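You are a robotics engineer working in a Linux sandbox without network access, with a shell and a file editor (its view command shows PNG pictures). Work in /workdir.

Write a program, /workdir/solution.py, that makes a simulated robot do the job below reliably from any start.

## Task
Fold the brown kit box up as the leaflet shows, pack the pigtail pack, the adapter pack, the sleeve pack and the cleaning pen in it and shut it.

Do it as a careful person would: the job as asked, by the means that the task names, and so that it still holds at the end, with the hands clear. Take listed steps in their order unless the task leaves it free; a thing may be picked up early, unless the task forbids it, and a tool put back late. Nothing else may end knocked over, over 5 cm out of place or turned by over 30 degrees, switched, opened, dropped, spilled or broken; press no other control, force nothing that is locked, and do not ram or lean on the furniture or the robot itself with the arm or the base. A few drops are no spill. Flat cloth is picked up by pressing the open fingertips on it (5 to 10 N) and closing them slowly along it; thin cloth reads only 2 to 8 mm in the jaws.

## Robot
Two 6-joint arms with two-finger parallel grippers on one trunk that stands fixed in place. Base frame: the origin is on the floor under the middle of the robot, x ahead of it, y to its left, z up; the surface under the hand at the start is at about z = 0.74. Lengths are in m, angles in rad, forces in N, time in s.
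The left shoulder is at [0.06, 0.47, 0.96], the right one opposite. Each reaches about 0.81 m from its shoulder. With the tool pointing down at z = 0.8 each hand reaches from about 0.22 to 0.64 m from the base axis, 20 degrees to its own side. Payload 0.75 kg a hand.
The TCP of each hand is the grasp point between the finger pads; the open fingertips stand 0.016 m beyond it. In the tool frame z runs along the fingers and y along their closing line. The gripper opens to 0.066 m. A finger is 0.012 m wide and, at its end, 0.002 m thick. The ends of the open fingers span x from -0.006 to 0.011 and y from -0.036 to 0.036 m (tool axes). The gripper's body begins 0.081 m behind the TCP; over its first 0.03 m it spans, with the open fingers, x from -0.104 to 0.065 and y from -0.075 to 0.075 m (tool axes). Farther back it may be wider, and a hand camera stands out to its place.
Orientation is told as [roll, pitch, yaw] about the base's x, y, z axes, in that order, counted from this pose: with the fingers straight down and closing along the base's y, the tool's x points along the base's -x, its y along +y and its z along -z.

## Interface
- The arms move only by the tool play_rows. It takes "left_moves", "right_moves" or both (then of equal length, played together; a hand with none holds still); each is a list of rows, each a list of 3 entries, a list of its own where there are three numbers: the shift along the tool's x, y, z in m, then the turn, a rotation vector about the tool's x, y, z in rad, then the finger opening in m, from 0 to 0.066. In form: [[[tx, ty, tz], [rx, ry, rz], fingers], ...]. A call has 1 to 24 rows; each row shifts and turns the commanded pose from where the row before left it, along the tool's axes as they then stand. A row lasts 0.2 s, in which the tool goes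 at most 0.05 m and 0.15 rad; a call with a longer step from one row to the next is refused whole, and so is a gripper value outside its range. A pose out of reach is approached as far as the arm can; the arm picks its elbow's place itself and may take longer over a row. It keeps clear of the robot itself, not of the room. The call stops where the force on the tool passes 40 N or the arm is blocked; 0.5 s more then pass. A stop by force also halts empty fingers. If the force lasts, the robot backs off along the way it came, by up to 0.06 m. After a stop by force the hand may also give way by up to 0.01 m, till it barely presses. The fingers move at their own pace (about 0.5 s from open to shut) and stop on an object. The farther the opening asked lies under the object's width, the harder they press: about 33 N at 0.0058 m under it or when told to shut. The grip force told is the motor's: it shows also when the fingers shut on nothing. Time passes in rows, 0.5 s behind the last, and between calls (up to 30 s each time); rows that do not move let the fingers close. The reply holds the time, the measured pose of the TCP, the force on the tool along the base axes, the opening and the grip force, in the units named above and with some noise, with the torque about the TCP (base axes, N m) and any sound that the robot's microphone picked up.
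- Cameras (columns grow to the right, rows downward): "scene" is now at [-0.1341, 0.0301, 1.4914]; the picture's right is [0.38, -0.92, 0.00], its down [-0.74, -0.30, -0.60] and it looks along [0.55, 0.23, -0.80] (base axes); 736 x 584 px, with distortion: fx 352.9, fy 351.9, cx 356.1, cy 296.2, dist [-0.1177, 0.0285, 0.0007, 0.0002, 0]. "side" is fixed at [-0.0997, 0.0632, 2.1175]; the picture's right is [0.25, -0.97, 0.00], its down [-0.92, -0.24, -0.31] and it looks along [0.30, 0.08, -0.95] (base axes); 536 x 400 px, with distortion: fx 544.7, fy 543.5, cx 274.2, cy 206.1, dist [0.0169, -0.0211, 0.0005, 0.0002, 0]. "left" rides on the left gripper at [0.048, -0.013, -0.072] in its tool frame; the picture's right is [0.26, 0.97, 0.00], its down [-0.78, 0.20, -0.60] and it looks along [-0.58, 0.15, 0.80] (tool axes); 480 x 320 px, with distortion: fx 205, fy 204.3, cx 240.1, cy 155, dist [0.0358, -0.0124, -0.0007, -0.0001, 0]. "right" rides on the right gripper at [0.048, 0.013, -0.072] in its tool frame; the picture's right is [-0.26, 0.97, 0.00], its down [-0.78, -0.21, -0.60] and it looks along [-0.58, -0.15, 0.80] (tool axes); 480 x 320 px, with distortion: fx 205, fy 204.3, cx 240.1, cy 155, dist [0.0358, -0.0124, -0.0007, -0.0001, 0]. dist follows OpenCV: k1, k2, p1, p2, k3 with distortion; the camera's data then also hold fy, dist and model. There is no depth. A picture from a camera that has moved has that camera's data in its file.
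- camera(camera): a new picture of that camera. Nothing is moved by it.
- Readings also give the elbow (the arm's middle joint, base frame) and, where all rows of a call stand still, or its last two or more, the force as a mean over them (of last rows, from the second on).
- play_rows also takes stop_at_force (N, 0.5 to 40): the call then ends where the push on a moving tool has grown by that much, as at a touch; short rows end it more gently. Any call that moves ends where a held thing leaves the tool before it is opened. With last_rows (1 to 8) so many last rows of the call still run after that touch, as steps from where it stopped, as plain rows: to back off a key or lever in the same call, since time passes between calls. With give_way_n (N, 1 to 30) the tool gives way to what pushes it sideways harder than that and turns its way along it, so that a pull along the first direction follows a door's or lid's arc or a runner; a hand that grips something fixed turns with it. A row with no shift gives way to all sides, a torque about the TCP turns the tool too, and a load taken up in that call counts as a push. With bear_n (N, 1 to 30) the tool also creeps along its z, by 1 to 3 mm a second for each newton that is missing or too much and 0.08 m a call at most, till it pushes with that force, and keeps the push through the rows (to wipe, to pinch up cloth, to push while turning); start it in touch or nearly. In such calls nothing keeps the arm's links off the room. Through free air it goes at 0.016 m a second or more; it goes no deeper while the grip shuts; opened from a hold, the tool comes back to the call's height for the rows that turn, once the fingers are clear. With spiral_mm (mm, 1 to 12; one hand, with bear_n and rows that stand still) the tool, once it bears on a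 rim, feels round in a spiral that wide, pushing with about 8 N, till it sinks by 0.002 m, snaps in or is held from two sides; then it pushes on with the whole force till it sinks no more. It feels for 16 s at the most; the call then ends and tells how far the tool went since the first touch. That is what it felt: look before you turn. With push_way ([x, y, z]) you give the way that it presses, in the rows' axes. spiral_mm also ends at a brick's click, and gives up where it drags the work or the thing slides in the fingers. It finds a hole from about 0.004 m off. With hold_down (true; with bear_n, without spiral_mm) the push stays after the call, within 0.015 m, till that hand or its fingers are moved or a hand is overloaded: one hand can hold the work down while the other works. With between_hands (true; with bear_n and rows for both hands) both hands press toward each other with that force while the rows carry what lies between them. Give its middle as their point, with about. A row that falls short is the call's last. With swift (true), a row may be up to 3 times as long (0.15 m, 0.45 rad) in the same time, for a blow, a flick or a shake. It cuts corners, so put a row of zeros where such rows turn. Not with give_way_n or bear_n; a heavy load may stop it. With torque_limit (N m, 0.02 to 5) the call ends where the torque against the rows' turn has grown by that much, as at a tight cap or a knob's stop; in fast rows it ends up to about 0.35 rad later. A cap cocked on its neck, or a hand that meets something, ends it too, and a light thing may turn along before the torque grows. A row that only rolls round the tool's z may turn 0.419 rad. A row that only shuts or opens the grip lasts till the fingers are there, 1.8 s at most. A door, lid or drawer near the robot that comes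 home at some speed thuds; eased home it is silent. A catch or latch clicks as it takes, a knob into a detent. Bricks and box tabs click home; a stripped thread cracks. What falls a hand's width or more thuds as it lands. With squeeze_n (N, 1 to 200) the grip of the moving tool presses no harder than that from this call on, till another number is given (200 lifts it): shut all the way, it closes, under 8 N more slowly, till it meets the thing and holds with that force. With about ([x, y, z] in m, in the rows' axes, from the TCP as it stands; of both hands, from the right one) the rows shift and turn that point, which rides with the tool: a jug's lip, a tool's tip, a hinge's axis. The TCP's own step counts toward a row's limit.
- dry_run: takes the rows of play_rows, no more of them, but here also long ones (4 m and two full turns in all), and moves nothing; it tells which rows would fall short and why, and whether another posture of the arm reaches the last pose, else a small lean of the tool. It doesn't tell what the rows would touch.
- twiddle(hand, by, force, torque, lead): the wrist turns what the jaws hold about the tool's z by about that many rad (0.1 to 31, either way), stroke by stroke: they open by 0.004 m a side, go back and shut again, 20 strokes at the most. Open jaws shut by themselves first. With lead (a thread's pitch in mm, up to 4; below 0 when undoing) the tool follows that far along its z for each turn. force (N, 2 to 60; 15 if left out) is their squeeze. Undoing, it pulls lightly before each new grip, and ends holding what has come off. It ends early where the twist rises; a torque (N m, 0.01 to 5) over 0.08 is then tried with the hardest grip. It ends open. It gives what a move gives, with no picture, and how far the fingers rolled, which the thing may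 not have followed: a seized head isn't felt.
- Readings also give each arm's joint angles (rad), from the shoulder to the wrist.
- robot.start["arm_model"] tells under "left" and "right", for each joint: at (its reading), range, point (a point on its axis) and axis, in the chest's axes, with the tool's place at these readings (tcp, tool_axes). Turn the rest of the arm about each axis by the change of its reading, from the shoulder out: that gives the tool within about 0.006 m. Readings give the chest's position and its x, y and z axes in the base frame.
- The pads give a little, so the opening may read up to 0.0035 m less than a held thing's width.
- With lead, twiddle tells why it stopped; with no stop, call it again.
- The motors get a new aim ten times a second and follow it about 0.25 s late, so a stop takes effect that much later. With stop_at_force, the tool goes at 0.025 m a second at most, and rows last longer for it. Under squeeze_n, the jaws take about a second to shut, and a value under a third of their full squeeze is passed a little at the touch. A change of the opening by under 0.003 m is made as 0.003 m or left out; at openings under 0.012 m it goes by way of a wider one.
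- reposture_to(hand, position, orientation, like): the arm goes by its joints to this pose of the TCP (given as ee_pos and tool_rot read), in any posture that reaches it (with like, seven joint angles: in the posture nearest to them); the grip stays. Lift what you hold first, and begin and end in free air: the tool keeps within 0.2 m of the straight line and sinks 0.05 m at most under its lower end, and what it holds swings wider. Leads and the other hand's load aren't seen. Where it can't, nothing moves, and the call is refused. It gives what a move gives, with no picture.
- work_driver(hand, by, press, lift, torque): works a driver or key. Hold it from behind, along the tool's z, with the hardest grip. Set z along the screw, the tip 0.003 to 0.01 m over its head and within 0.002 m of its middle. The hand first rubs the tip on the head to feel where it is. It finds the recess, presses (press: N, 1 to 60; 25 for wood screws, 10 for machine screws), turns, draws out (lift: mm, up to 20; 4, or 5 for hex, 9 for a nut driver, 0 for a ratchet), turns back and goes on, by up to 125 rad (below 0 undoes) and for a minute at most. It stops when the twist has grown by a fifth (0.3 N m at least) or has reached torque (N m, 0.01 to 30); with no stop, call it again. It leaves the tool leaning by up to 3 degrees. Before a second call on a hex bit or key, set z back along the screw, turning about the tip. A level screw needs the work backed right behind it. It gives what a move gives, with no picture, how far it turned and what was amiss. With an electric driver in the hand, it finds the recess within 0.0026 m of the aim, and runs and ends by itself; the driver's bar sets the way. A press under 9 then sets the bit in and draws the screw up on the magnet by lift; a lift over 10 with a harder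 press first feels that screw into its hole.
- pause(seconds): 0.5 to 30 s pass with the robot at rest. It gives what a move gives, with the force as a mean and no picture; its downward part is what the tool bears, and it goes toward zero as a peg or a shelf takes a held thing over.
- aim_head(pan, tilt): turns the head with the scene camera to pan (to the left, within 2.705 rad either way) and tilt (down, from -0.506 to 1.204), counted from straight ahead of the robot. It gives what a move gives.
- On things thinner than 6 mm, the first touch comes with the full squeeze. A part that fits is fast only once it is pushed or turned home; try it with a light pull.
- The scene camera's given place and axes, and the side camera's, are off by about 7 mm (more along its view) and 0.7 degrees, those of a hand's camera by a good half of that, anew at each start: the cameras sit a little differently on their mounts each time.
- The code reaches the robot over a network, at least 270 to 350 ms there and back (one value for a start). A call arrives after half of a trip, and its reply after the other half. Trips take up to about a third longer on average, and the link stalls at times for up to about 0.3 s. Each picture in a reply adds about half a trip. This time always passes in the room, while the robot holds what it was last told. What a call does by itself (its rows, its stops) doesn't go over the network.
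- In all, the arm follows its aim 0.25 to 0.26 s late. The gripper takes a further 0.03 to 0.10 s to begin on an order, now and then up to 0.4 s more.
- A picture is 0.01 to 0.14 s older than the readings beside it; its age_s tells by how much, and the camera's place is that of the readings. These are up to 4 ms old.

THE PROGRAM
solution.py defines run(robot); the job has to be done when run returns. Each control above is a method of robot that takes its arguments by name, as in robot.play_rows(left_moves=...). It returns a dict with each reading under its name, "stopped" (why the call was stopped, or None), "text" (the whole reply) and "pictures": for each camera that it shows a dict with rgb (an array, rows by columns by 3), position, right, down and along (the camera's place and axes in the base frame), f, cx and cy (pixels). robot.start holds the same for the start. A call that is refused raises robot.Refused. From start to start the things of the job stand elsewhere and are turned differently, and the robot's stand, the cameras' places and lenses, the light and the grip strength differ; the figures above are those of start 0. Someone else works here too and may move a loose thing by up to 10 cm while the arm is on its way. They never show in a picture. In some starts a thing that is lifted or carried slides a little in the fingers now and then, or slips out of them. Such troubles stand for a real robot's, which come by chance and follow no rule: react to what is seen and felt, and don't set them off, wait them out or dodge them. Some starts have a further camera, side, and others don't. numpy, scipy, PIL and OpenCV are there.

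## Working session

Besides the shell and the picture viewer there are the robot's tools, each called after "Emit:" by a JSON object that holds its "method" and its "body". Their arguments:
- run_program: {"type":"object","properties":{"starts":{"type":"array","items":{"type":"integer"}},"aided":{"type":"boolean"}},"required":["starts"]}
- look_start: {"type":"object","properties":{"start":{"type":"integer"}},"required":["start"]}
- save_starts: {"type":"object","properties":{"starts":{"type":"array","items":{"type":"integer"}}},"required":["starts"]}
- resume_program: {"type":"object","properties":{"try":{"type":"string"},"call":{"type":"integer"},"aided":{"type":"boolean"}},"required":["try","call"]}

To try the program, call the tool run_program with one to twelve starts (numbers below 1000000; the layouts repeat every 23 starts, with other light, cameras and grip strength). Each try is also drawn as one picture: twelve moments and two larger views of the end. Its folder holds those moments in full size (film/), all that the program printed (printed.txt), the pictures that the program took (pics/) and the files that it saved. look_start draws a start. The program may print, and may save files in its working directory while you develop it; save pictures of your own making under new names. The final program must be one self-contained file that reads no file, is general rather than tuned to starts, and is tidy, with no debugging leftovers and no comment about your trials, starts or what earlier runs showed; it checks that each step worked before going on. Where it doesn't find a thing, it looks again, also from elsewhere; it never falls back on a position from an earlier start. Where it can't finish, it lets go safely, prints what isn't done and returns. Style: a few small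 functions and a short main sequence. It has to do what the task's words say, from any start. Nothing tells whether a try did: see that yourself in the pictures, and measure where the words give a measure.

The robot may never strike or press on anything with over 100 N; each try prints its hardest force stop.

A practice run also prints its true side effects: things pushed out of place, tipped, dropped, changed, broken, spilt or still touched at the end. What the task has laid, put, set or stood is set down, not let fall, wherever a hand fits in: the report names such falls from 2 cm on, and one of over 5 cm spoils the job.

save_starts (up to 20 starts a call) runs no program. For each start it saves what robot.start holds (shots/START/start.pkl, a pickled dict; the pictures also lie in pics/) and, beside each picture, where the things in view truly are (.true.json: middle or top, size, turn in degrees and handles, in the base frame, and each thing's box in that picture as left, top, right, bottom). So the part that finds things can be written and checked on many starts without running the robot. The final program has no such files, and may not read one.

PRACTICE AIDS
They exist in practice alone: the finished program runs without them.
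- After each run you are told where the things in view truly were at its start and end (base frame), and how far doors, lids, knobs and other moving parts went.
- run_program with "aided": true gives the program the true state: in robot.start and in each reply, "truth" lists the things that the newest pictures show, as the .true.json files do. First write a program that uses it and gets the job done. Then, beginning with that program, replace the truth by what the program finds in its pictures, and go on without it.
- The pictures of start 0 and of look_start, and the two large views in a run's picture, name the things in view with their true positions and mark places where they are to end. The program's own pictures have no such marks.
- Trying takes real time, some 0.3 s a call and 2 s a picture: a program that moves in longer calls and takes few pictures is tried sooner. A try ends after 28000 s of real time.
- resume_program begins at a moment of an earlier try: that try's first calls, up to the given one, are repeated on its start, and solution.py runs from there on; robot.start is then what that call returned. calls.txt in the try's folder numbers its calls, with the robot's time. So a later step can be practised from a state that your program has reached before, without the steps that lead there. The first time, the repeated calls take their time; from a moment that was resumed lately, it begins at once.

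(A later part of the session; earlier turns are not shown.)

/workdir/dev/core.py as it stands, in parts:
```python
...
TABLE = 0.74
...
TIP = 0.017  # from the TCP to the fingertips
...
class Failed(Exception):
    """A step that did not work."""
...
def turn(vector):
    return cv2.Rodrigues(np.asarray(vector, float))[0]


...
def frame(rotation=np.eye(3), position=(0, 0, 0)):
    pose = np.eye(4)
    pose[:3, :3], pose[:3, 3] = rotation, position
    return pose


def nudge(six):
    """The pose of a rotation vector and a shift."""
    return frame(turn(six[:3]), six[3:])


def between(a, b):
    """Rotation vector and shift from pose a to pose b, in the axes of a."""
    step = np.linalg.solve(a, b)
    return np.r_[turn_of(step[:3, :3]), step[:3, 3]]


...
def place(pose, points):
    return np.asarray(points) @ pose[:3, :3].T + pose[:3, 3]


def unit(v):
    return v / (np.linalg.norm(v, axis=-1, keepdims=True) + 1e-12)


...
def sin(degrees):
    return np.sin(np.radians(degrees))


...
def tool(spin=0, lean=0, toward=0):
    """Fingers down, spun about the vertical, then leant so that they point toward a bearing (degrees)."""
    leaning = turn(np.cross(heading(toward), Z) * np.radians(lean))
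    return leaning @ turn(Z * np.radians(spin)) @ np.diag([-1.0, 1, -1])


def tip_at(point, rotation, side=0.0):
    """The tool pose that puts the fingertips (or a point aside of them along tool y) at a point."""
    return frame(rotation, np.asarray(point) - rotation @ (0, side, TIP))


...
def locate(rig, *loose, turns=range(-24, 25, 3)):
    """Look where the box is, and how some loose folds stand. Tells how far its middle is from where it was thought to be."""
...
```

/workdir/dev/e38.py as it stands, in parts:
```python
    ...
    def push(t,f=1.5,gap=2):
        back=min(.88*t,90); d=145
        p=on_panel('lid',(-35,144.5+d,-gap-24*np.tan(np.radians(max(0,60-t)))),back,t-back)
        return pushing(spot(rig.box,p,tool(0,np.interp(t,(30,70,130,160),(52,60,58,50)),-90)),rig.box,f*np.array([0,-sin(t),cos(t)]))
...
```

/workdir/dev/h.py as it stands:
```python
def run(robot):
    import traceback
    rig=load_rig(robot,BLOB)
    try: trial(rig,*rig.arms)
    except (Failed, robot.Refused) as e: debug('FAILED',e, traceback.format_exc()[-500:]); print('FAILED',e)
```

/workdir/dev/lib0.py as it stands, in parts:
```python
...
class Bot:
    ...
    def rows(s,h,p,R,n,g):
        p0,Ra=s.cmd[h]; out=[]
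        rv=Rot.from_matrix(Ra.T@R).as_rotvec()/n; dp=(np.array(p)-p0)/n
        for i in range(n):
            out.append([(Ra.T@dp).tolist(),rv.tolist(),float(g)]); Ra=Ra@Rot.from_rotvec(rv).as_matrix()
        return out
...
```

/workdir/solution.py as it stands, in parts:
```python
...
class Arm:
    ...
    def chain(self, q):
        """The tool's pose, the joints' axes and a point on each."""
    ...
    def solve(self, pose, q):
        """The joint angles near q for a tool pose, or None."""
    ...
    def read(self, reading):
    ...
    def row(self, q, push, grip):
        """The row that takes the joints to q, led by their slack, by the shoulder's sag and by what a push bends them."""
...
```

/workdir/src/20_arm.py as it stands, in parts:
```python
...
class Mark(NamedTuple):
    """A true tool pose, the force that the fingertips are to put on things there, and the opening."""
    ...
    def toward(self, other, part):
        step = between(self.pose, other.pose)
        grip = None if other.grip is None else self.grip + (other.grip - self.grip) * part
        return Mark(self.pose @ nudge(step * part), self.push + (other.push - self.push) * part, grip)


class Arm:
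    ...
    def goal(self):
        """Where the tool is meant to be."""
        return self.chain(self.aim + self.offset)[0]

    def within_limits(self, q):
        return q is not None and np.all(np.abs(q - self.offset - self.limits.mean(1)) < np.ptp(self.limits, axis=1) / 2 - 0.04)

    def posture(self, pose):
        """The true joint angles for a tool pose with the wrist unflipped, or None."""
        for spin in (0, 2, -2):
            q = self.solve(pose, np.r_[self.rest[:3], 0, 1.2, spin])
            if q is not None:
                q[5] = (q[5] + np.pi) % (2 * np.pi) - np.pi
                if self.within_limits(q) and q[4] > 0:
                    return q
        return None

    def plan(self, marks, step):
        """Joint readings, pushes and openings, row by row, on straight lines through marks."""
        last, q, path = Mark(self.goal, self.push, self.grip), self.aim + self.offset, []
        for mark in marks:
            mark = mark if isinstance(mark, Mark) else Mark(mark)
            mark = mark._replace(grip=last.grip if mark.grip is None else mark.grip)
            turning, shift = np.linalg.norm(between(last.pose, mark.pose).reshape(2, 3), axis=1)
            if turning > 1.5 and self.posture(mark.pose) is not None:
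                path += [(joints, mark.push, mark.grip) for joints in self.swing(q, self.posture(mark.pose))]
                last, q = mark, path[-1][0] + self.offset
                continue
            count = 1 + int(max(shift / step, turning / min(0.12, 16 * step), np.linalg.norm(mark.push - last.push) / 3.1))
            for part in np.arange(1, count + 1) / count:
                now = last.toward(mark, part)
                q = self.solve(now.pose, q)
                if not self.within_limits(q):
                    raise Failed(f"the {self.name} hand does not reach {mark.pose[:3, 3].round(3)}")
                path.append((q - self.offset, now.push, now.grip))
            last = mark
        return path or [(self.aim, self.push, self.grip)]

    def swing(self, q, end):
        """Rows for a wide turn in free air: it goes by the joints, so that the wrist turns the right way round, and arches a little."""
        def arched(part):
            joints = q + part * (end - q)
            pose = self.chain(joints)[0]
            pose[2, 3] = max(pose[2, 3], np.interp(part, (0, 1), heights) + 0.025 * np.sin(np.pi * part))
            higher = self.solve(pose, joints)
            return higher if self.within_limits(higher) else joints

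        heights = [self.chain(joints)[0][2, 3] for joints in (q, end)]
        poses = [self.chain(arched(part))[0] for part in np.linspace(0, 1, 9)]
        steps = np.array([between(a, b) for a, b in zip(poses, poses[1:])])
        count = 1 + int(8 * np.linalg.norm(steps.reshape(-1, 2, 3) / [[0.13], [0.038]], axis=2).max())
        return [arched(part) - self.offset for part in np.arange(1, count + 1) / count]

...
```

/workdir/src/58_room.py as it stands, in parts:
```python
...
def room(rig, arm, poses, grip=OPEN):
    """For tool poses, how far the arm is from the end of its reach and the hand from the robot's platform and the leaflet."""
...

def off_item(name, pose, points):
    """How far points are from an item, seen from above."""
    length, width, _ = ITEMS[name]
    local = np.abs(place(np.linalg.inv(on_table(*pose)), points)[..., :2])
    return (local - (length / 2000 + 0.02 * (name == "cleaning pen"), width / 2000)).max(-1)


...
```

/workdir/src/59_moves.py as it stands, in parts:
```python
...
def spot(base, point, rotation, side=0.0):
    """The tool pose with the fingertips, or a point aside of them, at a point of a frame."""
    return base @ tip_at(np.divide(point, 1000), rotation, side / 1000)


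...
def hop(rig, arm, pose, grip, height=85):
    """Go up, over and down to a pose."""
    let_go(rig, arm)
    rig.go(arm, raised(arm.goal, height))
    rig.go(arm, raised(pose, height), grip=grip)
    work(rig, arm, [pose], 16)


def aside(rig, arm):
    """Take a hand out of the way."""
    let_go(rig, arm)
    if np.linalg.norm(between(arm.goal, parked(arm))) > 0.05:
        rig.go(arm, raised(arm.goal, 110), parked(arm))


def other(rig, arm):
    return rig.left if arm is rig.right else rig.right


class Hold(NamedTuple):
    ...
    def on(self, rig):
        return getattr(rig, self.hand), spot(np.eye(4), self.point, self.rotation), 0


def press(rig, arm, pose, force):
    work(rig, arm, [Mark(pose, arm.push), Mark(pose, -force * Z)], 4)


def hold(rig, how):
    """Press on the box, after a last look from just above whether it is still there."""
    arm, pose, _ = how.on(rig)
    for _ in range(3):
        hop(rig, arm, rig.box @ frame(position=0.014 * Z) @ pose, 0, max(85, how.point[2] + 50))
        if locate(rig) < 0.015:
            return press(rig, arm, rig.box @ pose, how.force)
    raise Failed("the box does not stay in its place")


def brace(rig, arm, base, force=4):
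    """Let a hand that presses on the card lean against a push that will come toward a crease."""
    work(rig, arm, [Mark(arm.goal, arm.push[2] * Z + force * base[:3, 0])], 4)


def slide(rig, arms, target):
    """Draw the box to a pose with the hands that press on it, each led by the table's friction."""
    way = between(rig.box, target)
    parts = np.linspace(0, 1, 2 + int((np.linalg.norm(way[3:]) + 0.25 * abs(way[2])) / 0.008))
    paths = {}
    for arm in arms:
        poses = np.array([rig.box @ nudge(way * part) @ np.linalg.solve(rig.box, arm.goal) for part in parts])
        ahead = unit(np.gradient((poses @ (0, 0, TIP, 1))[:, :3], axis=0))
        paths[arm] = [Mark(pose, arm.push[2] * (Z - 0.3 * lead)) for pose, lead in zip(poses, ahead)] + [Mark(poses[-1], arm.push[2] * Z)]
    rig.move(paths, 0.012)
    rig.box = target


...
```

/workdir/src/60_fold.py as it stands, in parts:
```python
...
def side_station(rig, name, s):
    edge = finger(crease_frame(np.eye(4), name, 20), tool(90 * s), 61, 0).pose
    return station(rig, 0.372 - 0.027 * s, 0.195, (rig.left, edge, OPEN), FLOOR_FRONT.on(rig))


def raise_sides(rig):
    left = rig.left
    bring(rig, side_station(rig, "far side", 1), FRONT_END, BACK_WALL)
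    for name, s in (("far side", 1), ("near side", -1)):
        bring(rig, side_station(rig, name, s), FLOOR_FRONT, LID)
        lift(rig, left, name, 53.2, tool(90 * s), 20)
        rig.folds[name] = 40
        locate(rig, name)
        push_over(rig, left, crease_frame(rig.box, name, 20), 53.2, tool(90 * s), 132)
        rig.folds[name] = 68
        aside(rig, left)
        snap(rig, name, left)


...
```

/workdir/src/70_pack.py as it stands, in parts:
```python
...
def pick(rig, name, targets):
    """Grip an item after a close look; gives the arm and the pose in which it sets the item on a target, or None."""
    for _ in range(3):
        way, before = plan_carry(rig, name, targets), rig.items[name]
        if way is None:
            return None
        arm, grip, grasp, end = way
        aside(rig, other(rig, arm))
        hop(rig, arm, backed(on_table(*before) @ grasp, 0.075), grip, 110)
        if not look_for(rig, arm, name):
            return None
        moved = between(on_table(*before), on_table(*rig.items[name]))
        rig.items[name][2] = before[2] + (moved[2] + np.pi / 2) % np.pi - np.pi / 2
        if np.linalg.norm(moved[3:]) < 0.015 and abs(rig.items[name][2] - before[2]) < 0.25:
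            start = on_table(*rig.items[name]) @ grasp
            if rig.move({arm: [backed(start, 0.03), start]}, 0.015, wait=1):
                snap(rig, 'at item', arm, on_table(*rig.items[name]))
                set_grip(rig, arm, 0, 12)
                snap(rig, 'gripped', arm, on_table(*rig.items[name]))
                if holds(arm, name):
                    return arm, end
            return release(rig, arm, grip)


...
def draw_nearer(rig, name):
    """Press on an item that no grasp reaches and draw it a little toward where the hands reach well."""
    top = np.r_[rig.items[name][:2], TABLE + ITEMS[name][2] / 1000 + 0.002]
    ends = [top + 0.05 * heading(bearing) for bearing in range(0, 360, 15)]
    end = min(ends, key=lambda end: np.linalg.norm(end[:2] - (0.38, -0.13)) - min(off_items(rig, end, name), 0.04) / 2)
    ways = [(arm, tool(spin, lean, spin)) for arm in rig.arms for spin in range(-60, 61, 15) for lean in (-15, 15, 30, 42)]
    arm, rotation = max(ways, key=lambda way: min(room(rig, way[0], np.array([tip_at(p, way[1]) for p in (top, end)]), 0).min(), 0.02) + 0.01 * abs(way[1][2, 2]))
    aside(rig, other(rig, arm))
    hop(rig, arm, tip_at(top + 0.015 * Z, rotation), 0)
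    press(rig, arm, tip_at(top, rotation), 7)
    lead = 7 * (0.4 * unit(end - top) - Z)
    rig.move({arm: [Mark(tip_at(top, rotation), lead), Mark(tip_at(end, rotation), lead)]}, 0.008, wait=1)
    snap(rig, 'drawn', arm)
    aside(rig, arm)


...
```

```bash
cd /workdir; cat > dev/fake.py <<'E'
#!/usr/bin/env python3
"""fake.py layouts...: plan the whole job without a robot; tells the closest approach to joint limits, the other hand, the platform and the leaflet"""
import sys,os,json,time,numpy as np
sys.path.insert(0,'/workdir/dev'); import u
os.makedirs('/tmp/fake',exist_ok=True); os.chdir('/tmp/fake')
G={'__name__':'s'}; exec(compile(open('/workdir/solution.py').read(),'solution.py','exec'),G)
V='-v' in sys.argv; rows=[0]; seen={}
def balls(arm,q,g):
    pose,axes,pts=arm.chain(q+arm.offset); h=g*500; s=1 if arm.name=='right' else -1
    B=[(0,k*(h+y),z,r) for k in(-1,1) for y,z,r in((2,14,3),(6,-2,7),(10,-18,11),(15,-36,16),(18,-58,20))]
    B+=[(x,y,-97,17) for y in(-60,-30,0,30,60) for x in(-12,12)]+[(-83,y,z,20) for y in(-5,5) for z in(-98,-108)]+[(-50,0,-110,15),(53,13*s,-78,14),(35,13*s,-95,10)]+[(0,0,z,34) for z in(-130,-165,-200)]
    B=np.array(B)/1000; P=G['place'](pose,B[:,:3]); w=G['place'](pose,(0,0,-.2))
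    F=np.array([w+(pts[2]-w)*t for t in np.linspace(0,1,8)])
    return np.vstack([P,F]),np.r_[B[:,3],[.035]*8]
def where():
    f=sys._getframe(2); o=[]
    while f.f_code.co_name not in('run','<module>'): o.append(f.f_code.co_name+(':%d'%f.f_lineno if V else '')); f=f.f_back
    return '<'.join(n for n in o if n.split(':')[0] not in('go','work'))
def move(self,paths,step=0.035,wait=0,**o):
    plans={a:a.plan(m,step) for a,m in paths.items()}; n=max(map(len,plans.values())); worst=gap=plat=leaf=9
    for k in range(n):
        for arm,plan in plans.items():
            arm.sq=o.get("squeeze_n",getattr(arm,"sq",200)); q,p,g=plan[min(k,len(plan)-1)]
            arm.row(q,p,g); c=arm.solve(arm.command,q)
            worst=min(worst,-1 if c is None else (np.ptp(arm.limits,axis=1)/2-np.abs(c-arm.limits.mean(1))).min())
            arm.q=arm.aim; arm.width=.056 if arm.grip==0 and getattr(arm,"sq",200)<10 else arm.grip
        if k%2 and k<n-1: continue
        (A,ra),(B,rb)=S=[balls(a,a.aim,a.width) for a in self.arms]
        gap=min(gap,(np.linalg.norm(A[:,None]-B,axis=2)-ra[:,None]-rb).min())
        for P,r in S:
            plat=min(plat,(np.hypot(np.maximum(P[:,0]-.16,0),np.maximum(P[:,2]-.83,0))-r).min())
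            if self.leaflet is not None: leaf=min(leaf,(np.maximum(G['off_leaflet'](self,P)*.866,P[:,2]-1.0)-r).min())
    for tag,v,lim in(('LIMIT',worst,.005),('GAP',gap,.008),('PLATFORM',plat,.003),('LEAFLET',leaf,.003)):
        if v<lim: k=(tag,'+'.join(a.name[0] for a in plans),where()); seen[k]=min(seen.get(k,9),round(v,3))
    rows[0]+=n+wait+4; self.reply=dict(stopped=None,time_s=0,text=''); self.heard='click'
    return True
G['Rig'].move=move
for n in ('save_rig','snap','things','check'): G[n]=lambda *a,**k:None
G['locate']=lambda *a,**k:0
G['holds']=lambda *a:True
G['debug']=lambda *a:print(*a) if a[0] in('FAILED',) or V or a[0]=='station' and a[-1]<-.001 else None
lay=json.load(open('/workdir/dev/lay.json')); leaf=json.load(open('/workdir/dev/leaf.json'))
def look_for(rig,arm=None,only=None):
    f={n:p.copy() for n,p in world.items() if n not in rig.packed and only in(None,n)}; rig.items.update(f); return f
G['look_for']=look_for
carry,press=G['carry'],G['press']
def carry2(rig,name,targets):
    way=G['plan_carry'](rig,name,targets); ok=carry(rig,name,targets); p=way[3]@np.linalg.inv(way[2]); world[name]=np.r_[p[:2,3],G['yaw_of'](p)]; told.append(name[:3]+way[0].name[0].upper()); return ok
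G['carry']=carry2
draw=G['draw_nearer']
def draw2(rig,name):
    G['snap']=lambda rig,tag,arm:world[name].__setitem__(slice(0,2),G['place'](arm.goal,(0,0,.017))[:2]); draw(rig,name); G['snap']=lambda *a:None; told.append('draw-'+name[:3])
G['draw_nearer']=draw2
for s in [a for a in sys.argv[1:] if a.isdigit()]:
    class Robot:
        start=u.start(int(s)); Refused=KeyError
        def __getattr__(s,n): return lambda **k:{}
    rig=G['Rig'](Robot()); L=lay[s]; b=L['brown kit box']; rig.box=G['on_table'](b[0],b[1],np.radians(b[2])); rig.leaflet=G['on_table'](*leaf[s])
    world={n:np.array([p[0],p[1],np.radians(p[2])]) for n,p in L.items() if 'box' not in n}; rows[0]=0; seen={}; told=[]; t=time.time()
    G['park'](rig); seen={}
    try:
        for name,step in G['STEPS'][1:]: step(rig)
    except G['Failed'] as e: print('FAILED',name,e)
    print('layout',s,'about %d s'%(rows[0]*.2),*told,'(%.0f s)'%(time.time()-t))
    for k,v in seen.items(): print('   ',v,*k)
E
python3 - <<'E'
import json
d=json.load(open('/workdir/dev/leaf.json')); d['7']=[.65,.24,-.12]; d['11']=[.66,.18,0]; d['17']=[.6,.25,.1]; d['16']=[.56,.12,.1]; json.dump(d,open('/workdir/dev/leaf.json','w'))
E
python3 dev/fake.py -v 7
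```

```text
station 0.345 0.195 [0.345 0.195] 0.0 0.062
items {'pig': array([ 0.546, -0.128,  1.449]), 'ada': array([ 0.391, -0.226,  0.314]), 'sle': array([ 0.463, -0.126,  1.78 ]), 'cle': array([ 0.318, -0.105, -1.169])}
blocking [(np.float64(-0.015), 'cleaning pen')] [('cleaning pen', array([ 0.365, -0.15 ]))]
items {'pig': array([ 0.546, -0.128,  1.449]), 'ada': array([ 0.391, -0.226,  0.314]), 'sle': array([ 0.463, -0.126,  1.78 ]), 'cle': array([ 0.365, -0.15 ,  0.   ])}
blocking [] []
station 0.345 0.195 [0.345 0.195] 0.0 0.062
station 0.345 0.195 [0.345 0.195] 0.0 0.062
station 0.399 0.195 [0.399 0.195] 0.0 0.018
station 0.36 0.195 [0.36  0.195] 0.0 0.013
heard 1
station 0.34 0.07 [0.34 0.07] 0.0 0.01
items {'pig': array([ 0.546, -0.128,  1.449]), 'ada': array([ 0.391, -0.226,  0.314]), 'sle': array([ 0.463, -0.126,  1.78 ]), 'cle': array([ 0.365, -0.15 ,  0.   ])}
station 0.36 -0.11 [ 0.36 -0.11] 0.0 0.074
station 0.35 -0.11 [ 0.35 -0.11] 0.0 0.058
station 0.388 -0.11 [ 0.388 -0.11 ] 0.0 0.022
station 0.375 -0.11 [ 0.375 -0.11 ] 0.0 0.061
layout 7 about 776 s cleR sleR pigR cleR adaR (9 s)
    -0.006 GAP l push_over:1049<raise_sides:1090
    -0.006 GAP l push_over:1053<raise_sides:1090
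    0.006 GAP r push_over:1049<crease_wall_top:1142<lock_front:1195
    0.006 GAP r push_over:1053<crease_wall_top:1142<lock_front:1195
```

```bash
cd /workdir; sed -i 's/crease_frame(np.eye(4), name, 20), tool/crease_frame(np.eye(4), name, 20 * s), tool/; s/tool(90 \* s), 20)/tool(90 * s), 20 * s)/; s/crease_frame(rig.box, name, 20), 53.2/crease_frame(rig.box, name, 20 * s), 53.2/' src/60_fold.py; ./mk.py; (python3 dev/fake.py 0 1 2 3 4 5 6 7 8 9 10 11 > /tmp/f1.txt 2>&1 &  python3 dev/fake.py 12 13 14 15 16 17 18 19 20 21 22 > /tmp/f2.txt 2>&1; wait); cat /tmp/f1.txt /tmp/f2.txt | grep -v "0.006 GAP r push_over<crease"
```

```text
layout 0 about 827 s pigR sleR adaR cleR sleR adaR pigR (14 s)
layout 1 about 762 s adaR cleR sleR pigR (7 s)
layout 2 about 763 s cleR sleR adaR pigR (7 s)
layout 3 about 762 s cleR sleR adaR pigR (7 s)
FAILED raising the sides the left hand does not reach [0.159 0.376 0.775]
layout 4 about 109 s adaR (2 s)
    -0.002 PLATFORM l hop<hold<bring<raise_sides
FAILED raising the sides the right hand does not reach [ 0.245 -0.121  0.838]
layout 5 about 4 s (0 s)
layout 6 about 820 s adaR sleR draw-pig pigR cleR sleR adaR (12 s)
layout 7 about 776 s cleR sleR pigR cleR adaR (9 s)
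layout 8 about 757 s adaR cleR pigR sleR (6 s)
layout 9 about 761 s adaR cleR pigR sleR (7 s)
layout 10 about 801 s cleR draw-ada adaL pigR cleR sleR (10 s)
layout 11 about 755 s adaR cleR pigR sleR (7 s)
layout 12 about 761 s pigR adaR cleR sleR (8 s)
layout 13 about 835 s draw-pig draw-pig pigR cleR cleR pigR sleR adaR (13 s)
layout 14 about 761 s pigR sleR adaR cleR (7 s)
FAILED raising the sides the right hand does not reach [0.468 0.022 0.759]
layout 15 about 31 s cleR (2 s)
layout 16 about 769 s cleR pigR adaR sleR (7 s)
FAILED packing the right hand does not reach [ 0.378 -0.19   0.866]
layout 17 about 478 s adaR cleR cleR adaR (9 s)
layout 18 about 808 s adaR sleR sleR pigR adaR cleR (11 s)
layout 19 about 765 s adaR cleR pigR sleR (6 s)
layout 20 about 813 s adaR cleR sleR adaR cleR pigR (12 s)
layout 21 about 765 s pigR adaR cleR sleR (7 s)
layout 22 about 820 s draw-pig pigR adaR sleR adaR pigR cleR (12 s)
```

```bash
cd /workdir; python3 - <<'E'
s=open('src/20_arm.py').read()
a=s.index('    def plan(self'); b=s.index('    def swing(')
s=s[:a]+'''    def plan(self, marks, step):
        """Joint readings, pushes and openings, row by row, on straight lines through marks."""
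        last, q, path = Mark(self.goal, self.push, self.grip), self.aim + self.offset, []
        for mark in marks:
            mark = mark if isinstance(mark, Mark) else Mark(mark)
            mark = mark._replace(grip=last.grip if mark.grip is None else mark.grip)
            leg = self.straight(q, last, mark, step) or [(joints, mark.push, mark.grip) for joints in self.swing(q, mark.pose)]
            last, q = mark, leg[-1][0]
            path += [(joints - self.offset, push, grip) for joints, push, grip in leg]
        return path

    def straight(self, q, start, end, step):
        """The rows from one mark to the next, or None where the joints can't follow or the turn is wide."""
        turning, shift = np.linalg.norm(between(start.pose, end.pose).reshape(2, 3), axis=1)
        count, leg = 1 + int(max(shift / step, turning / min(0.12, 16 * step), np.linalg.norm(end.push - start.push) / 3.1)), []
        for part in np.arange(1, count + 1) / count:
            now = start.toward(end, part)
            q = self.solve(now.pose, q)
            if turning > 1.5 or not self.within_limits(q):
                return None
            leg.append((q, now.push, now.grip))
        return leg

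'''+s[b:]
s=s.replace('''    def swing(self, q, end):''','''    def swing(self, q, pose):''').replace('''        heights = [self.chain(joints)[0][2, 3] for joints in (q, end)]
''','''        end = self.posture(pose)
        heights = [self.chain(q)[0][2, 3], pose[2, 3]]
        if end is None or min(heights) < TABLE + 0.075:
            raise Failed(f"the {self.name} hand does not reach {pose[:3, 3].round(3)}")
''').replace('''            pose = self.chain(joints)[0]
            pose[2, 3] = max(pose[2, 3], np.interp(part, (0, 1), heights) + 0.025 * np.sin(np.pi * part))
            higher = self.solve(pose, joints)
''','''            over = self.chain(joints)[0]
            over[2, 3] = max(over[2, 3], np.interp(part, (0, 1), heights) + 0.025 * np.sin(np.pi * part))
            higher = self.solve(over, joints)
''').replace("return [arched(part) - self.offset for part","return [arched(part) for part").replace("and q[4] > 0:","and q[4] > 0.15:")
open('src/20_arm.py','w').write(s)

s=open('src/58_room.py').read()
s=s.replace('''def off_item(name''','''def reaching(rig, arm, points, *wanted):
    """A wanted attitude, or else the most upright one, in which the shut fingertips reach some points from above; or None."""
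    for rotation in (*wanted, *(tool(spin, lean, spin) for lean in (0, 15, -15, 25, 35, 45) for spin in (0, 25, -25, 50, -50))):
        poses = np.array([tip_at(point + up * Z, rotation) for point in points for up in (0, 0.08)])
        if room(rig, arm, poses, 0).min() > 0 and all(arm.posture(pose) is not None for pose in poses):
            return rotation
    return None


def off_item(name''')
open('src/58_room.py','w').write(s)

s=open('src/59_moves.py').read()
s=s.replace('''        return getattr(rig, self.hand), spot(np.eye(4), self.point, self.rotation), 0
''','''        return getattr(rig, self.hand), spot(np.eye(4), self.point, self.rotation), 0

    def pose(self, rig, box):
        """The tool's pose for a pose of the box, in another attitude where the hand has no room."""
        tip = place(box, np.divide(self.point, 1000))
        rotation = reaching(rig, getattr(rig, self.hand), [tip], box[:3, :3] @ self.rotation)
        if rotation is None:
            raise Failed(f"the {self.hand} hand does not reach the box")
        return tip_at(tip, rotation)
''')
a=s.index('def hold(rig'); b=s.index('def brace')
s=s[:a]+'''def hold(rig, how):
    """Press on the box, after a last look from just above whether it is still there."""
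    arm = getattr(rig, how.hand)
    for _ in range(3):
        hop(rig, arm, frame(position=0.014 * Z) @ how.pose(rig, rig.box), 0, max(85, how.point[2] + 50))
        if locate(rig) < 0.015:
            return press(rig, arm, spot(rig.box, how.point, rig.box[:3, :3].T @ arm.goal[:3, :3]), how.force)
    raise Failed("the box does not stay in its place")


'''+s[b:]
a=s.index('def slide(rig')
s=s[:a]+'''def slide(rig, holds, target):
    """Draw the box to a pose with the hands that press on it, each led by the table's friction."""
    way, paths = between(rig.box, target), {}
    parts = np.linspace(0, 1, 2 + int((np.linalg.norm(way[3:]) + 0.25 * abs(way[2])) / 0.008))
    for how in holds:
        arm = getattr(rig, how.hand)
        tips = np.array([place(rig.box @ nudge(way * part) @ np.linalg.solve(rig.box, arm.goal), Z * TIP) for part in parts])
        poses = [tip_at(tip, (arm.goal @ nudge(between(arm.goal, how.pose(rig, target)) * part))[:3, :3]) for tip, part in zip(tips, parts)]
        leads = 0.3 * unit(np.gradient(tips, axis=0))
        paths[arm] = [Mark(pose, how.force * (lead - Z)) for pose, lead in zip(poses, leads)] + [Mark(poses[-1], -how.force * Z)]
    rig.move(paths, 0.012)
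    rig.box = target


def bring(rig, target, holder, helper=None):
    """Slide the box to a pose and keep hold of it there. It takes a second hand to turn it."""
    arm = getattr(rig, holder.hand)
    for _ in range(4):
        astray = between(np.linalg.solve(rig.box, arm.goal), holder.on(rig)[1])
        if not arm.push.any() or np.linalg.norm(astray[3:]) > 0.012:
            hold(rig, holder)
        way = between(rig.box, target)
        if helper and abs(way[2]) > np.radians(4):
            hold(rig, helper)
            slide(rig, [holder, helper], target)
            aside(rig, other(rig, arm))
        elif np.linalg.norm(way[3:]) > 0.006:
            slide(rig, [holder], frame(rig.box[:3, :3], target[:3, 3]))
        else:
            return
        locate(rig)
    if np.linalg.norm(between(rig.box, target)[3:]) > 0.02:
        raise Failed("the box could not be slid")
'''
s=s.replace('''        astray = between(np.linalg.solve(rig.box, arm.goal), holder.on(rig)[1])
        if not arm.push.any() or np.linalg.norm(astray[3:]) > 0.012:
''','''        if not arm.push.any() or np.linalg.norm(1000 * place(np.linalg.solve(rig.box, arm.pose), Z * TIP) - holder.point) > 12:
''').replace('''        poses = [tip_at(tip, (arm.goal @ nudge(between(arm.goal, how.pose(rig, target)) * part))[:3, :3]) for tip, part in zip(tips, parts)]
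''','''        turning = between(arm.goal, how.pose(rig, target))[:3]
        poses = [tip_at(tip, arm.goal[:3, :3] @ turn(turning * part)) for tip, part in zip(tips, parts)]
''')
open('src/59_moves.py','w').write(s)

s=open('src/70_pack.py').read()
a=s.index('    ways = [(arm, tool(spin, lean, spin))'); b=s.index('    aside(rig, other(rig, arm))\n    hop(rig, arm, tip_at(top')
s=s[:a]+'''    arm = rig.right if reaching(rig, rig.right, (top, end)) is not None else rig.left
    rotation = reaching(rig, arm, (top, end))
    if rotation is None:
        raise Failed(f"the {name} is out of reach")
'''+s[b:]
open('src/70_pack.py','w').write(s)
E
./mk.py; python3 dev/fake.py 5 15 17 4 13 10| grep -v "0.006 GAP r push_over<crease"
```

```text
layout 5 about 754 s cleR pigR adaR sleR (7 s)
layout 15 about 788 s cleR draw-pig pigR sleR adaR cleR (10 s)
layout 17 about 807 s adaR cleR cleR adaR sleR pigR (12 s)
FAILED raising the sides the left hand does not reach the box
layout 4 about 96 s adaR (3 s)
layout 13 about 826 s draw-pig draw-pig pigR cleR cleR pigR sleR adaR (13 s)
layout 10 about 791 s cleR draw-ada adaL pigR cleR sleR (10 s)
```

```bash
cd /workdir; nproc
```

```text
2
```

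Emit:
{"method": "run_program", "body": {"starts": [7,12], "aided": true}}

```text
start 7: the program ran to its end; ended at 296 s after 182 calls; force stops 0; side effects: none; picture: runs/080_start7/film.png
truly, at the start (base frame, m): brown kit box middle [0.398, 0.134, 0.741], turned 4.0 degrees; pigtail pack middle [0.546, -0.128, 0.75], turned 83.0 degrees; brown kit box inside top [0.398, 0.136, 0.743], turned 4.0 degrees; adapter pack middle [0.391, -0.226, 0.751], turned 18.0 degrees; sleeve pack middle [0.463, -0.126, 0.749], turned 102.0 degrees; cleaning pen middle [0.318, -0.105, 0.749], turned -67.0 degrees; brown kit box left side middle [0.28, 0.125, 0.741], turned to 0.0 degrees (shut 90.0, open 0.0); brown kit box inner wall middle [0.411, -0.043, 0.741], turned to -0.0 degrees (shut 90.0, open 0.0); brown kit box left back ear middle [0.271, 0.242, 0.741], turned to 0.0 degrees (shut 90.0, open 0.0); brown kit box back wall middle [0.389, 0.252, 0.741], turned to -0.0 degrees (shut 90.0, open 0.0); brown kit box left front ear middle [0.289, 0.008, 0.741], turned to -0.0 degrees (shut 90.0, open 0.0); brown kit box wall top middle [0.409, -0.013, 0.741], turned to -0.0 degrees (shut 90.0, open 0.0); brown kit box front wall middle [0.407, 0.016, 0.741], turned to -0.0 degrees (shut 90.0, open 0.0); brown kit box right side middle [0.515, 0.143, 0.741], turned to 0.0 degrees (shut 90.0, open 0.0); brown kit box right back ear middle [0.506, 0.261, 0.741], turned to 0.0 degrees (shut 90.0, open 0.0); brown kit box left lid wing middle [0.272, 0.36, 0.741], turned to 0.0 degrees (shut 90.0, open 0.0)
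truly, at the end (base frame, m): brown kit box middle [0.296, 0.178, 0.742], turned 24.0 degrees; pigtail pack middle [0.546, -0.128, 0.75], turned 83.0 degrees; brown kit box inside top [0.295, 0.18, 0.743], turned 24.0 degrees; adapter pack middle [0.391, -0.226, 0.751], turned 18.0 degrees; sleeve pack middle [0.463, -0.126, 0.749], turned 102.0 degrees; cleaning pen middle [0.365, -0.135, 0.749], turned 2.0 degrees; brown kit box lid middle [0.2, 0.389, 0.741], turned to 0.0 degrees (shut 90.0, open 0.0); brown kit box back wall middle [0.247, 0.286, 0.742], turned to -0.0 degrees (shut 90.0, open 0.0); brown kit box right lid wing middle [0.297, 0.436, 0.742], turned to 0.1 degrees (shut 90.0, open 0.0); brown kit box right back ear middle [0.355, 0.334, 0.742], turned to 0.0 degrees (shut 90.0, open 0.0); brown kit box left lid wing middle [0.101, 0.347, 0.742], turned to 0.0 degrees (shut 90.0, open 0.0); brown kit box lid flap middle [0.155, 0.487, 0.742], turned to 0.0 degrees (shut 90.0, open 0.0); brown kit box left back ear middle [0.14, 0.236, 0.742], turned to 0.0 degrees (shut 90.0, open 0.0); brown kit box right side middle [0.404, 0.227, 0.742], turned to 0.0 degrees (shut 90.0, open 0.0); brown kit box left side middle [0.189, 0.129, 0.742], turned to 0.0 degrees (shut 90.0, open 0.0)
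truly, parts that move: brown kit box left side turns from 90 (shut) to 0 (open) degrees: 0 at the start, 0 to 0 on the way, 0 at the end; brown kit box inner wall turns from 90 (shut) to 0 (open) degrees: -0 at the start, -0 to -0 on the way, 0 at the end; brown kit box left back ear turns from 90 (shut) to 0 (open) degrees: 0 at the start, 0 to 0 on the way, 0 at the end; brown kit box back wall turns from 90 (shut) to 0 (open) degrees: -0 at the start, -0 to -0 on the way, -0 at the end; brown kit box left front ear turns from 90 (shut) to 0 (open) degrees: -0 at the start, -0 to -0 on the way, 0 at the end; brown kit box wall top turns from 90 (shut) to 0 (open) degrees: -0 at the start, -0 to -0 on the way, -0 at the end; brown kit box front wall turns from 90 (shut) to 0 (open) degrees: -0 at the start, -0 to -0 on the way, 0 at the end; brown kit box right side turns from 90 (shut) to 0 (open) degrees: 0 at the start, 0 to 0.1 on the way, 0 at the end
FAILED in raise_sides the far side could not be lifted

start 12: the program ran to its end; ended at 653 s after 382 calls; force stops 0; side effects: none; picture: runs/080_start12/film.png
truly, at the start (base frame, m): brown kit box middle [0.375, 0.16, 0.741], turned 11.0 degrees; pigtail pack middle [0.317, -0.119, 0.75], turned 172.0 degrees; brown kit box inside top [0.375, 0.162, 0.743], turned 11.0 degrees; adapter pack middle [0.568, -0.152, 0.751], turned 118.0 degrees; sleeve pack middle [0.394, -0.238, 0.749], turned 94.0 degrees; cleaning pen middle [0.237, -0.176, 0.749], turned -106.0 degrees; brown kit box left side middle [0.259, 0.137, 0.741], turned to 0.0 degrees (shut 90.0, open 0.0); brown kit box left front ear middle [0.282, 0.021, 0.741], turned to -0.0 degrees (shut 90.0, open 0.0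); brown kit box inner wall middle [0.41, -0.014, 0.741], turned to -0.0 degrees (shut 90.0, open 0.0); brown kit box front wall middle [0.398, 0.044, 0.741], turned to -0.0 degrees (shut 90.0, open 0.0); brown kit box wall top middle [0.404, 0.015, 0.741], turned to -0.0 degrees (shut 90.0, open 0.0); brown kit box left back ear middle [0.236, 0.252, 0.741], turned to 0.0 degrees (shut 90.0, open 0.0); brown kit box back wall middle [0.352, 0.276, 0.741], turned to -0.0 degrees (shut 90.0, open 0.0); brown kit box right side middle [0.491, 0.183, 0.741], turned to 0.0 degrees (shut 90.0, open 0.0); brown kit box right front ear middle [0.514, 0.068, 0.741], turned to -0.0 degrees (shut 90.0, open 0.0); brown kit box right back ear middle [0.468, 0.298, 0.741], turned to 0.0 degrees (shut 90.0, open 0.0)
truly, at the end (base frame, m): brown kit box middle [0.356, 0.208, 0.742], turned 1.0 degrees; pigtail pack middle [0.317, -0.119, 0.75], turned 172.0 degrees; brown kit box inside top [0.356, 0.21, 0.743], turned 1.0 degrees; adapter pack middle [0.568, -0.152, 0.751], turned 118.0 degrees; sleeve pack middle [0.394, -0.238, 0.749], turned 94.0 degrees; cleaning pen middle [0.237, -0.176, 0.749], turned -106.0 degrees; brown kit box left back ear middle [0.276, 0.295, 0.779], turned to 91.1 degrees (shut 90.0, open 0.0); brown kit box left side middle [0.252, 0.207, 0.765], turned to 62.0 degrees (shut 90.0, open 0.0); brown kit box left lid wing middle [0.244, 0.442, 0.742], turned to 0.1 degrees (shut 90.0, open 0.0); brown kit box back wall middle [0.354, 0.327, 0.741], turned to -0.0 degrees (shut 90.0, open 0.0); brown kit box right back ear middle [0.433, 0.296, 0.779], turned to 94.0 degrees (shut 90.0, open 0.0); brown kit box lid middle [0.352, 0.44, 0.741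], turned to 0.0 degrees (shut 90.0, open 0.0); brown kit box left front ear middle [0.276, 0.106, 0.777], turned to 63.0 degrees (shut 90.0, open 0.0); brown kit box lid flap middle [0.351, 0.548, 0.742], turned to 0.2 degrees (shut 90.0, open 0.0); brown kit box right side middle [0.46, 0.21, 0.765], turned to 61.4 degrees (shut 90.0, open 0.0); brown kit box right lid wing middle [0.46, 0.445, 0.742], turned to 0.1 degrees (shut 90.0, open 0.0)
truly, parts that move: brown kit box left side turns from 90 (shut) to 0 (open) degrees: 0 at the start, 0 to 130.6 on the way, 62 at the end; brown kit box left front ear turns from 90 (shut) to 0 (open) degrees: -0 at the start, -0 to 118.2 on the way, 63 at the end; brown kit box inner wall turns from 90 (shut) to 0 (open) degrees: -0 at the start, -0.7 to 122.4 on the way, 36.5 at the end; brown kit box front wall turns from 90 (shut) to 0 (open) degrees: -0 at the start, -0.3 to 61.7 on the way, 32.1 at the end; brown kit box wall top turns from 90 (shut) to 0 (open) degrees: -0 at the start, -2 to 20.8 on the way, 4.2 at the end; brown kit box left back ear turns from 90 (shut) to 0 (open) degrees: 0 at the start, 0 to 168.3 on the way, 91.1 at the end; brown kit box back wall turns from 90 (shut) to 0 (open) degrees: -0 at the start, -0.1 to 0.2 on the way, -0 at the end; brown kit box right side turns from 90 (shut) to 0 (open) degrees: 0 at the start, 0 to 128.2 on the way, 61.4 at the end
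FAILED in lock_front the front wall could not be lifted
```

```bash
cd /workdir; cut -c1-200 runs/080_start7/log.txt | grep -v "^   [cpas]"
```

```text
===== survey
saved survey at time None
located [0.411 0.15 ] 5.5 {} [166, 186] [0.398 0.134 4]
leaflet [ 0.669  0.263 -0.12 ] 11.0
located [0.411 0.15 ] 5.6 {} [180, 180] [0.398 0.134 4]
calibration [427, 214, 240, 178, 130, 172, 167, 229, 201, 283, 264, 196, 157] rms 0.64 2.8
calibration [427, 214, 240, 178, 130, 172, 168, 225, 201, 283, 264, 196, 157] rms 0.64 2.9
calibration [427, 214, 240, 178, 130, 172, 168, 229, 201, 283, 264, 196, 157] rms 0.64 2.9
[-0.0107  0.0041  0.0067  0.0038 -0.0014  0.0124] [[-0.0301 -0.0092  0.0013  0.0791 -0.0162  0.0325  0.0008  0.0025  0.0023 -0.0017  0.0028 -0.0031]
 [ 0.0251  0.0001  0.0016 -0.0551 -0.0516  0.0729 -0.0046  0.0033  0.0022  0.0057 -0.001  -0.0067]]
located [0.405 0.134] 5.0 {} [360, 361] [0.398 0.134 4]
leaflet [ 0.65  0.24 -0.12] 11.0
===== clear_table
saved clear_table at time 61.7
station 0.345 0.195 [0.345 0.195] 0.0 0.062
items {'cle': array([ 0.316, -0.094, -1.132]), 'ada': array([ 0.401, -0.225,  0.334]), 'pig': array([ 0.556, -0.127, -1.671]), 'sle': array([ 0.472, -0.125, -1.361])}
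blocking [(np.float64(-0.026), 'cleaning pen')] [('cleaning pen', array([ 0.365, -0.135]))]
  80 at item [0.398 0.134 4] [  1 -18   6] [ 1 20  6] F [-1  1  3] w38.0 
  84 gripped [0.398 0.134 4] [ 2 -8  4] [2 9 4] F [ 0 -1  3] w17.4 
  91 put [0.398 0.134 4] [ -62 -273    6] [ -60 -256    6] F [1 2 2] w17.4 
items {'cle': array([ 0.358, -0.136,  0.025]), 'ada': array([ 0.401, -0.224,  0.334]), 'pig': array([ 0.556, -0.127, -1.691]), 'sle': array([ 0.472, -0.125, -1.361])}
blocking [] []
===== raise_sides
saved raise_sides at time 98.4
station 0.345 0.195 [0.345 0.195] 0.0 0.062
located [0.405 0.134] 5.0 {} [339, 339] [0.398 0.134 4]
located [0.405 0.134] 5.0 {} [299, 299] [0.398 0.134 4]
located [0.345 0.193] -0.9 {} [240, 240] [0.339 0.194 -1]
station 0.345 0.195 [0.345 0.195] 0.0 0.062
located [0.346 0.193] -0.8 {} [248, 248] [0.340 0.194 -1]
located [0.345 0.191] -0.9 {} [248, 248] [0.339 0.192 -1]
 156 seated [0.338 0.191 0] [52  1  2] [-4  0  7] F [12 -4 12] w55.4 
 160 lifted True [0.331 0.191 3] [  5 -15  24] [-33 -14  31] F [ 1  0 -4] w39.0 
 169 seated [0.331 0.191 3] [44  0  1] [-6 -1  6] F [17 -5  0] w50.2 
 174 lifted False [0.325 0.190 6] [-15 -11  42] [-32 -10  45] F [ 7 -6 -4] w16.9 
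located [0.332 0.189] 6.3 {} [59, 206] [0.325 0.190 6]
 191 seated [0.325 0.190 6] [52  2  1] [-1  1  7] F [10  0 11] w54.3 
 195 lifted True [0.318 0.189 10] [  4 -14  25] [-31 -12  31] F [ 7 -7 -4] w35.6 
 204 seated [0.318 0.189 10] [45  0  1] [-8  0  7] F [14 -5  1] w53.3 
 209 lifted False [0.314 0.188 12] [-18 -11  43] [-34 -11  45] F [ 5 -5 -4] w16.1 
located [0.321 0.187] 12.5 {} [186, 186] [0.314 0.188 12]
 226 seated [0.314 0.188 12] [53  1  2] [-1  0  7] F [ 9 -1 14] w54.6 
 230 lifted True [0.308 0.186 15] [  2 -13  27] [-32 -11  32] F [ 5 -6 -4] w33.5 
 239 seated [0.308 0.186 16] [46  0  1] [-8  0  7] F [12 -6  1] w53.8 
 244 lifted False [0.304 0.184 18] [-16  -7  43] [-39  -7  46] F [ 5 -5 -4] w22.9 
located [0.311 0.183] 18.3 {} [177, 177] [0.304 0.184 18]
 260 seated [0.304 0.184 18] [52  2  1] [-4  1  8] F [ 8  1 13] w56.2 
 264 lifted True [0.299 0.181 21] [ 3 -9 26] [-32  -8  31] F [ 5 -6 -4] w35.1 
 273 seated [0.298 0.181 21] [46  0  1] [-2  0  7] F [12 -3 11] w48.1 
 278 lifted False [0.294 0.179 24] [-18  -8  44] [-33  -7  46] F [ 5 -7 -4] w15.1 
FAILED the far side could not be lifted Traceback (most recent call last):
  File "solution.py", line 1587, in run
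    step(rig)
    ~~~~^^^^^
  File "solution.py", line 1110, in raise_sides
    lift(rig, left, name, 53.2, tool(90 * s), 20 * s)
    ~~~~^^^^^^^^^^^^^^^^^^^^^^^^^^^^^^^^^^^^^^^^^^^^^
  File "solution.py", line 1089, in lift
    raise Failed(f"the {name} could not be lifted")
<run_path>.Failed: the far side could not be lifted
```

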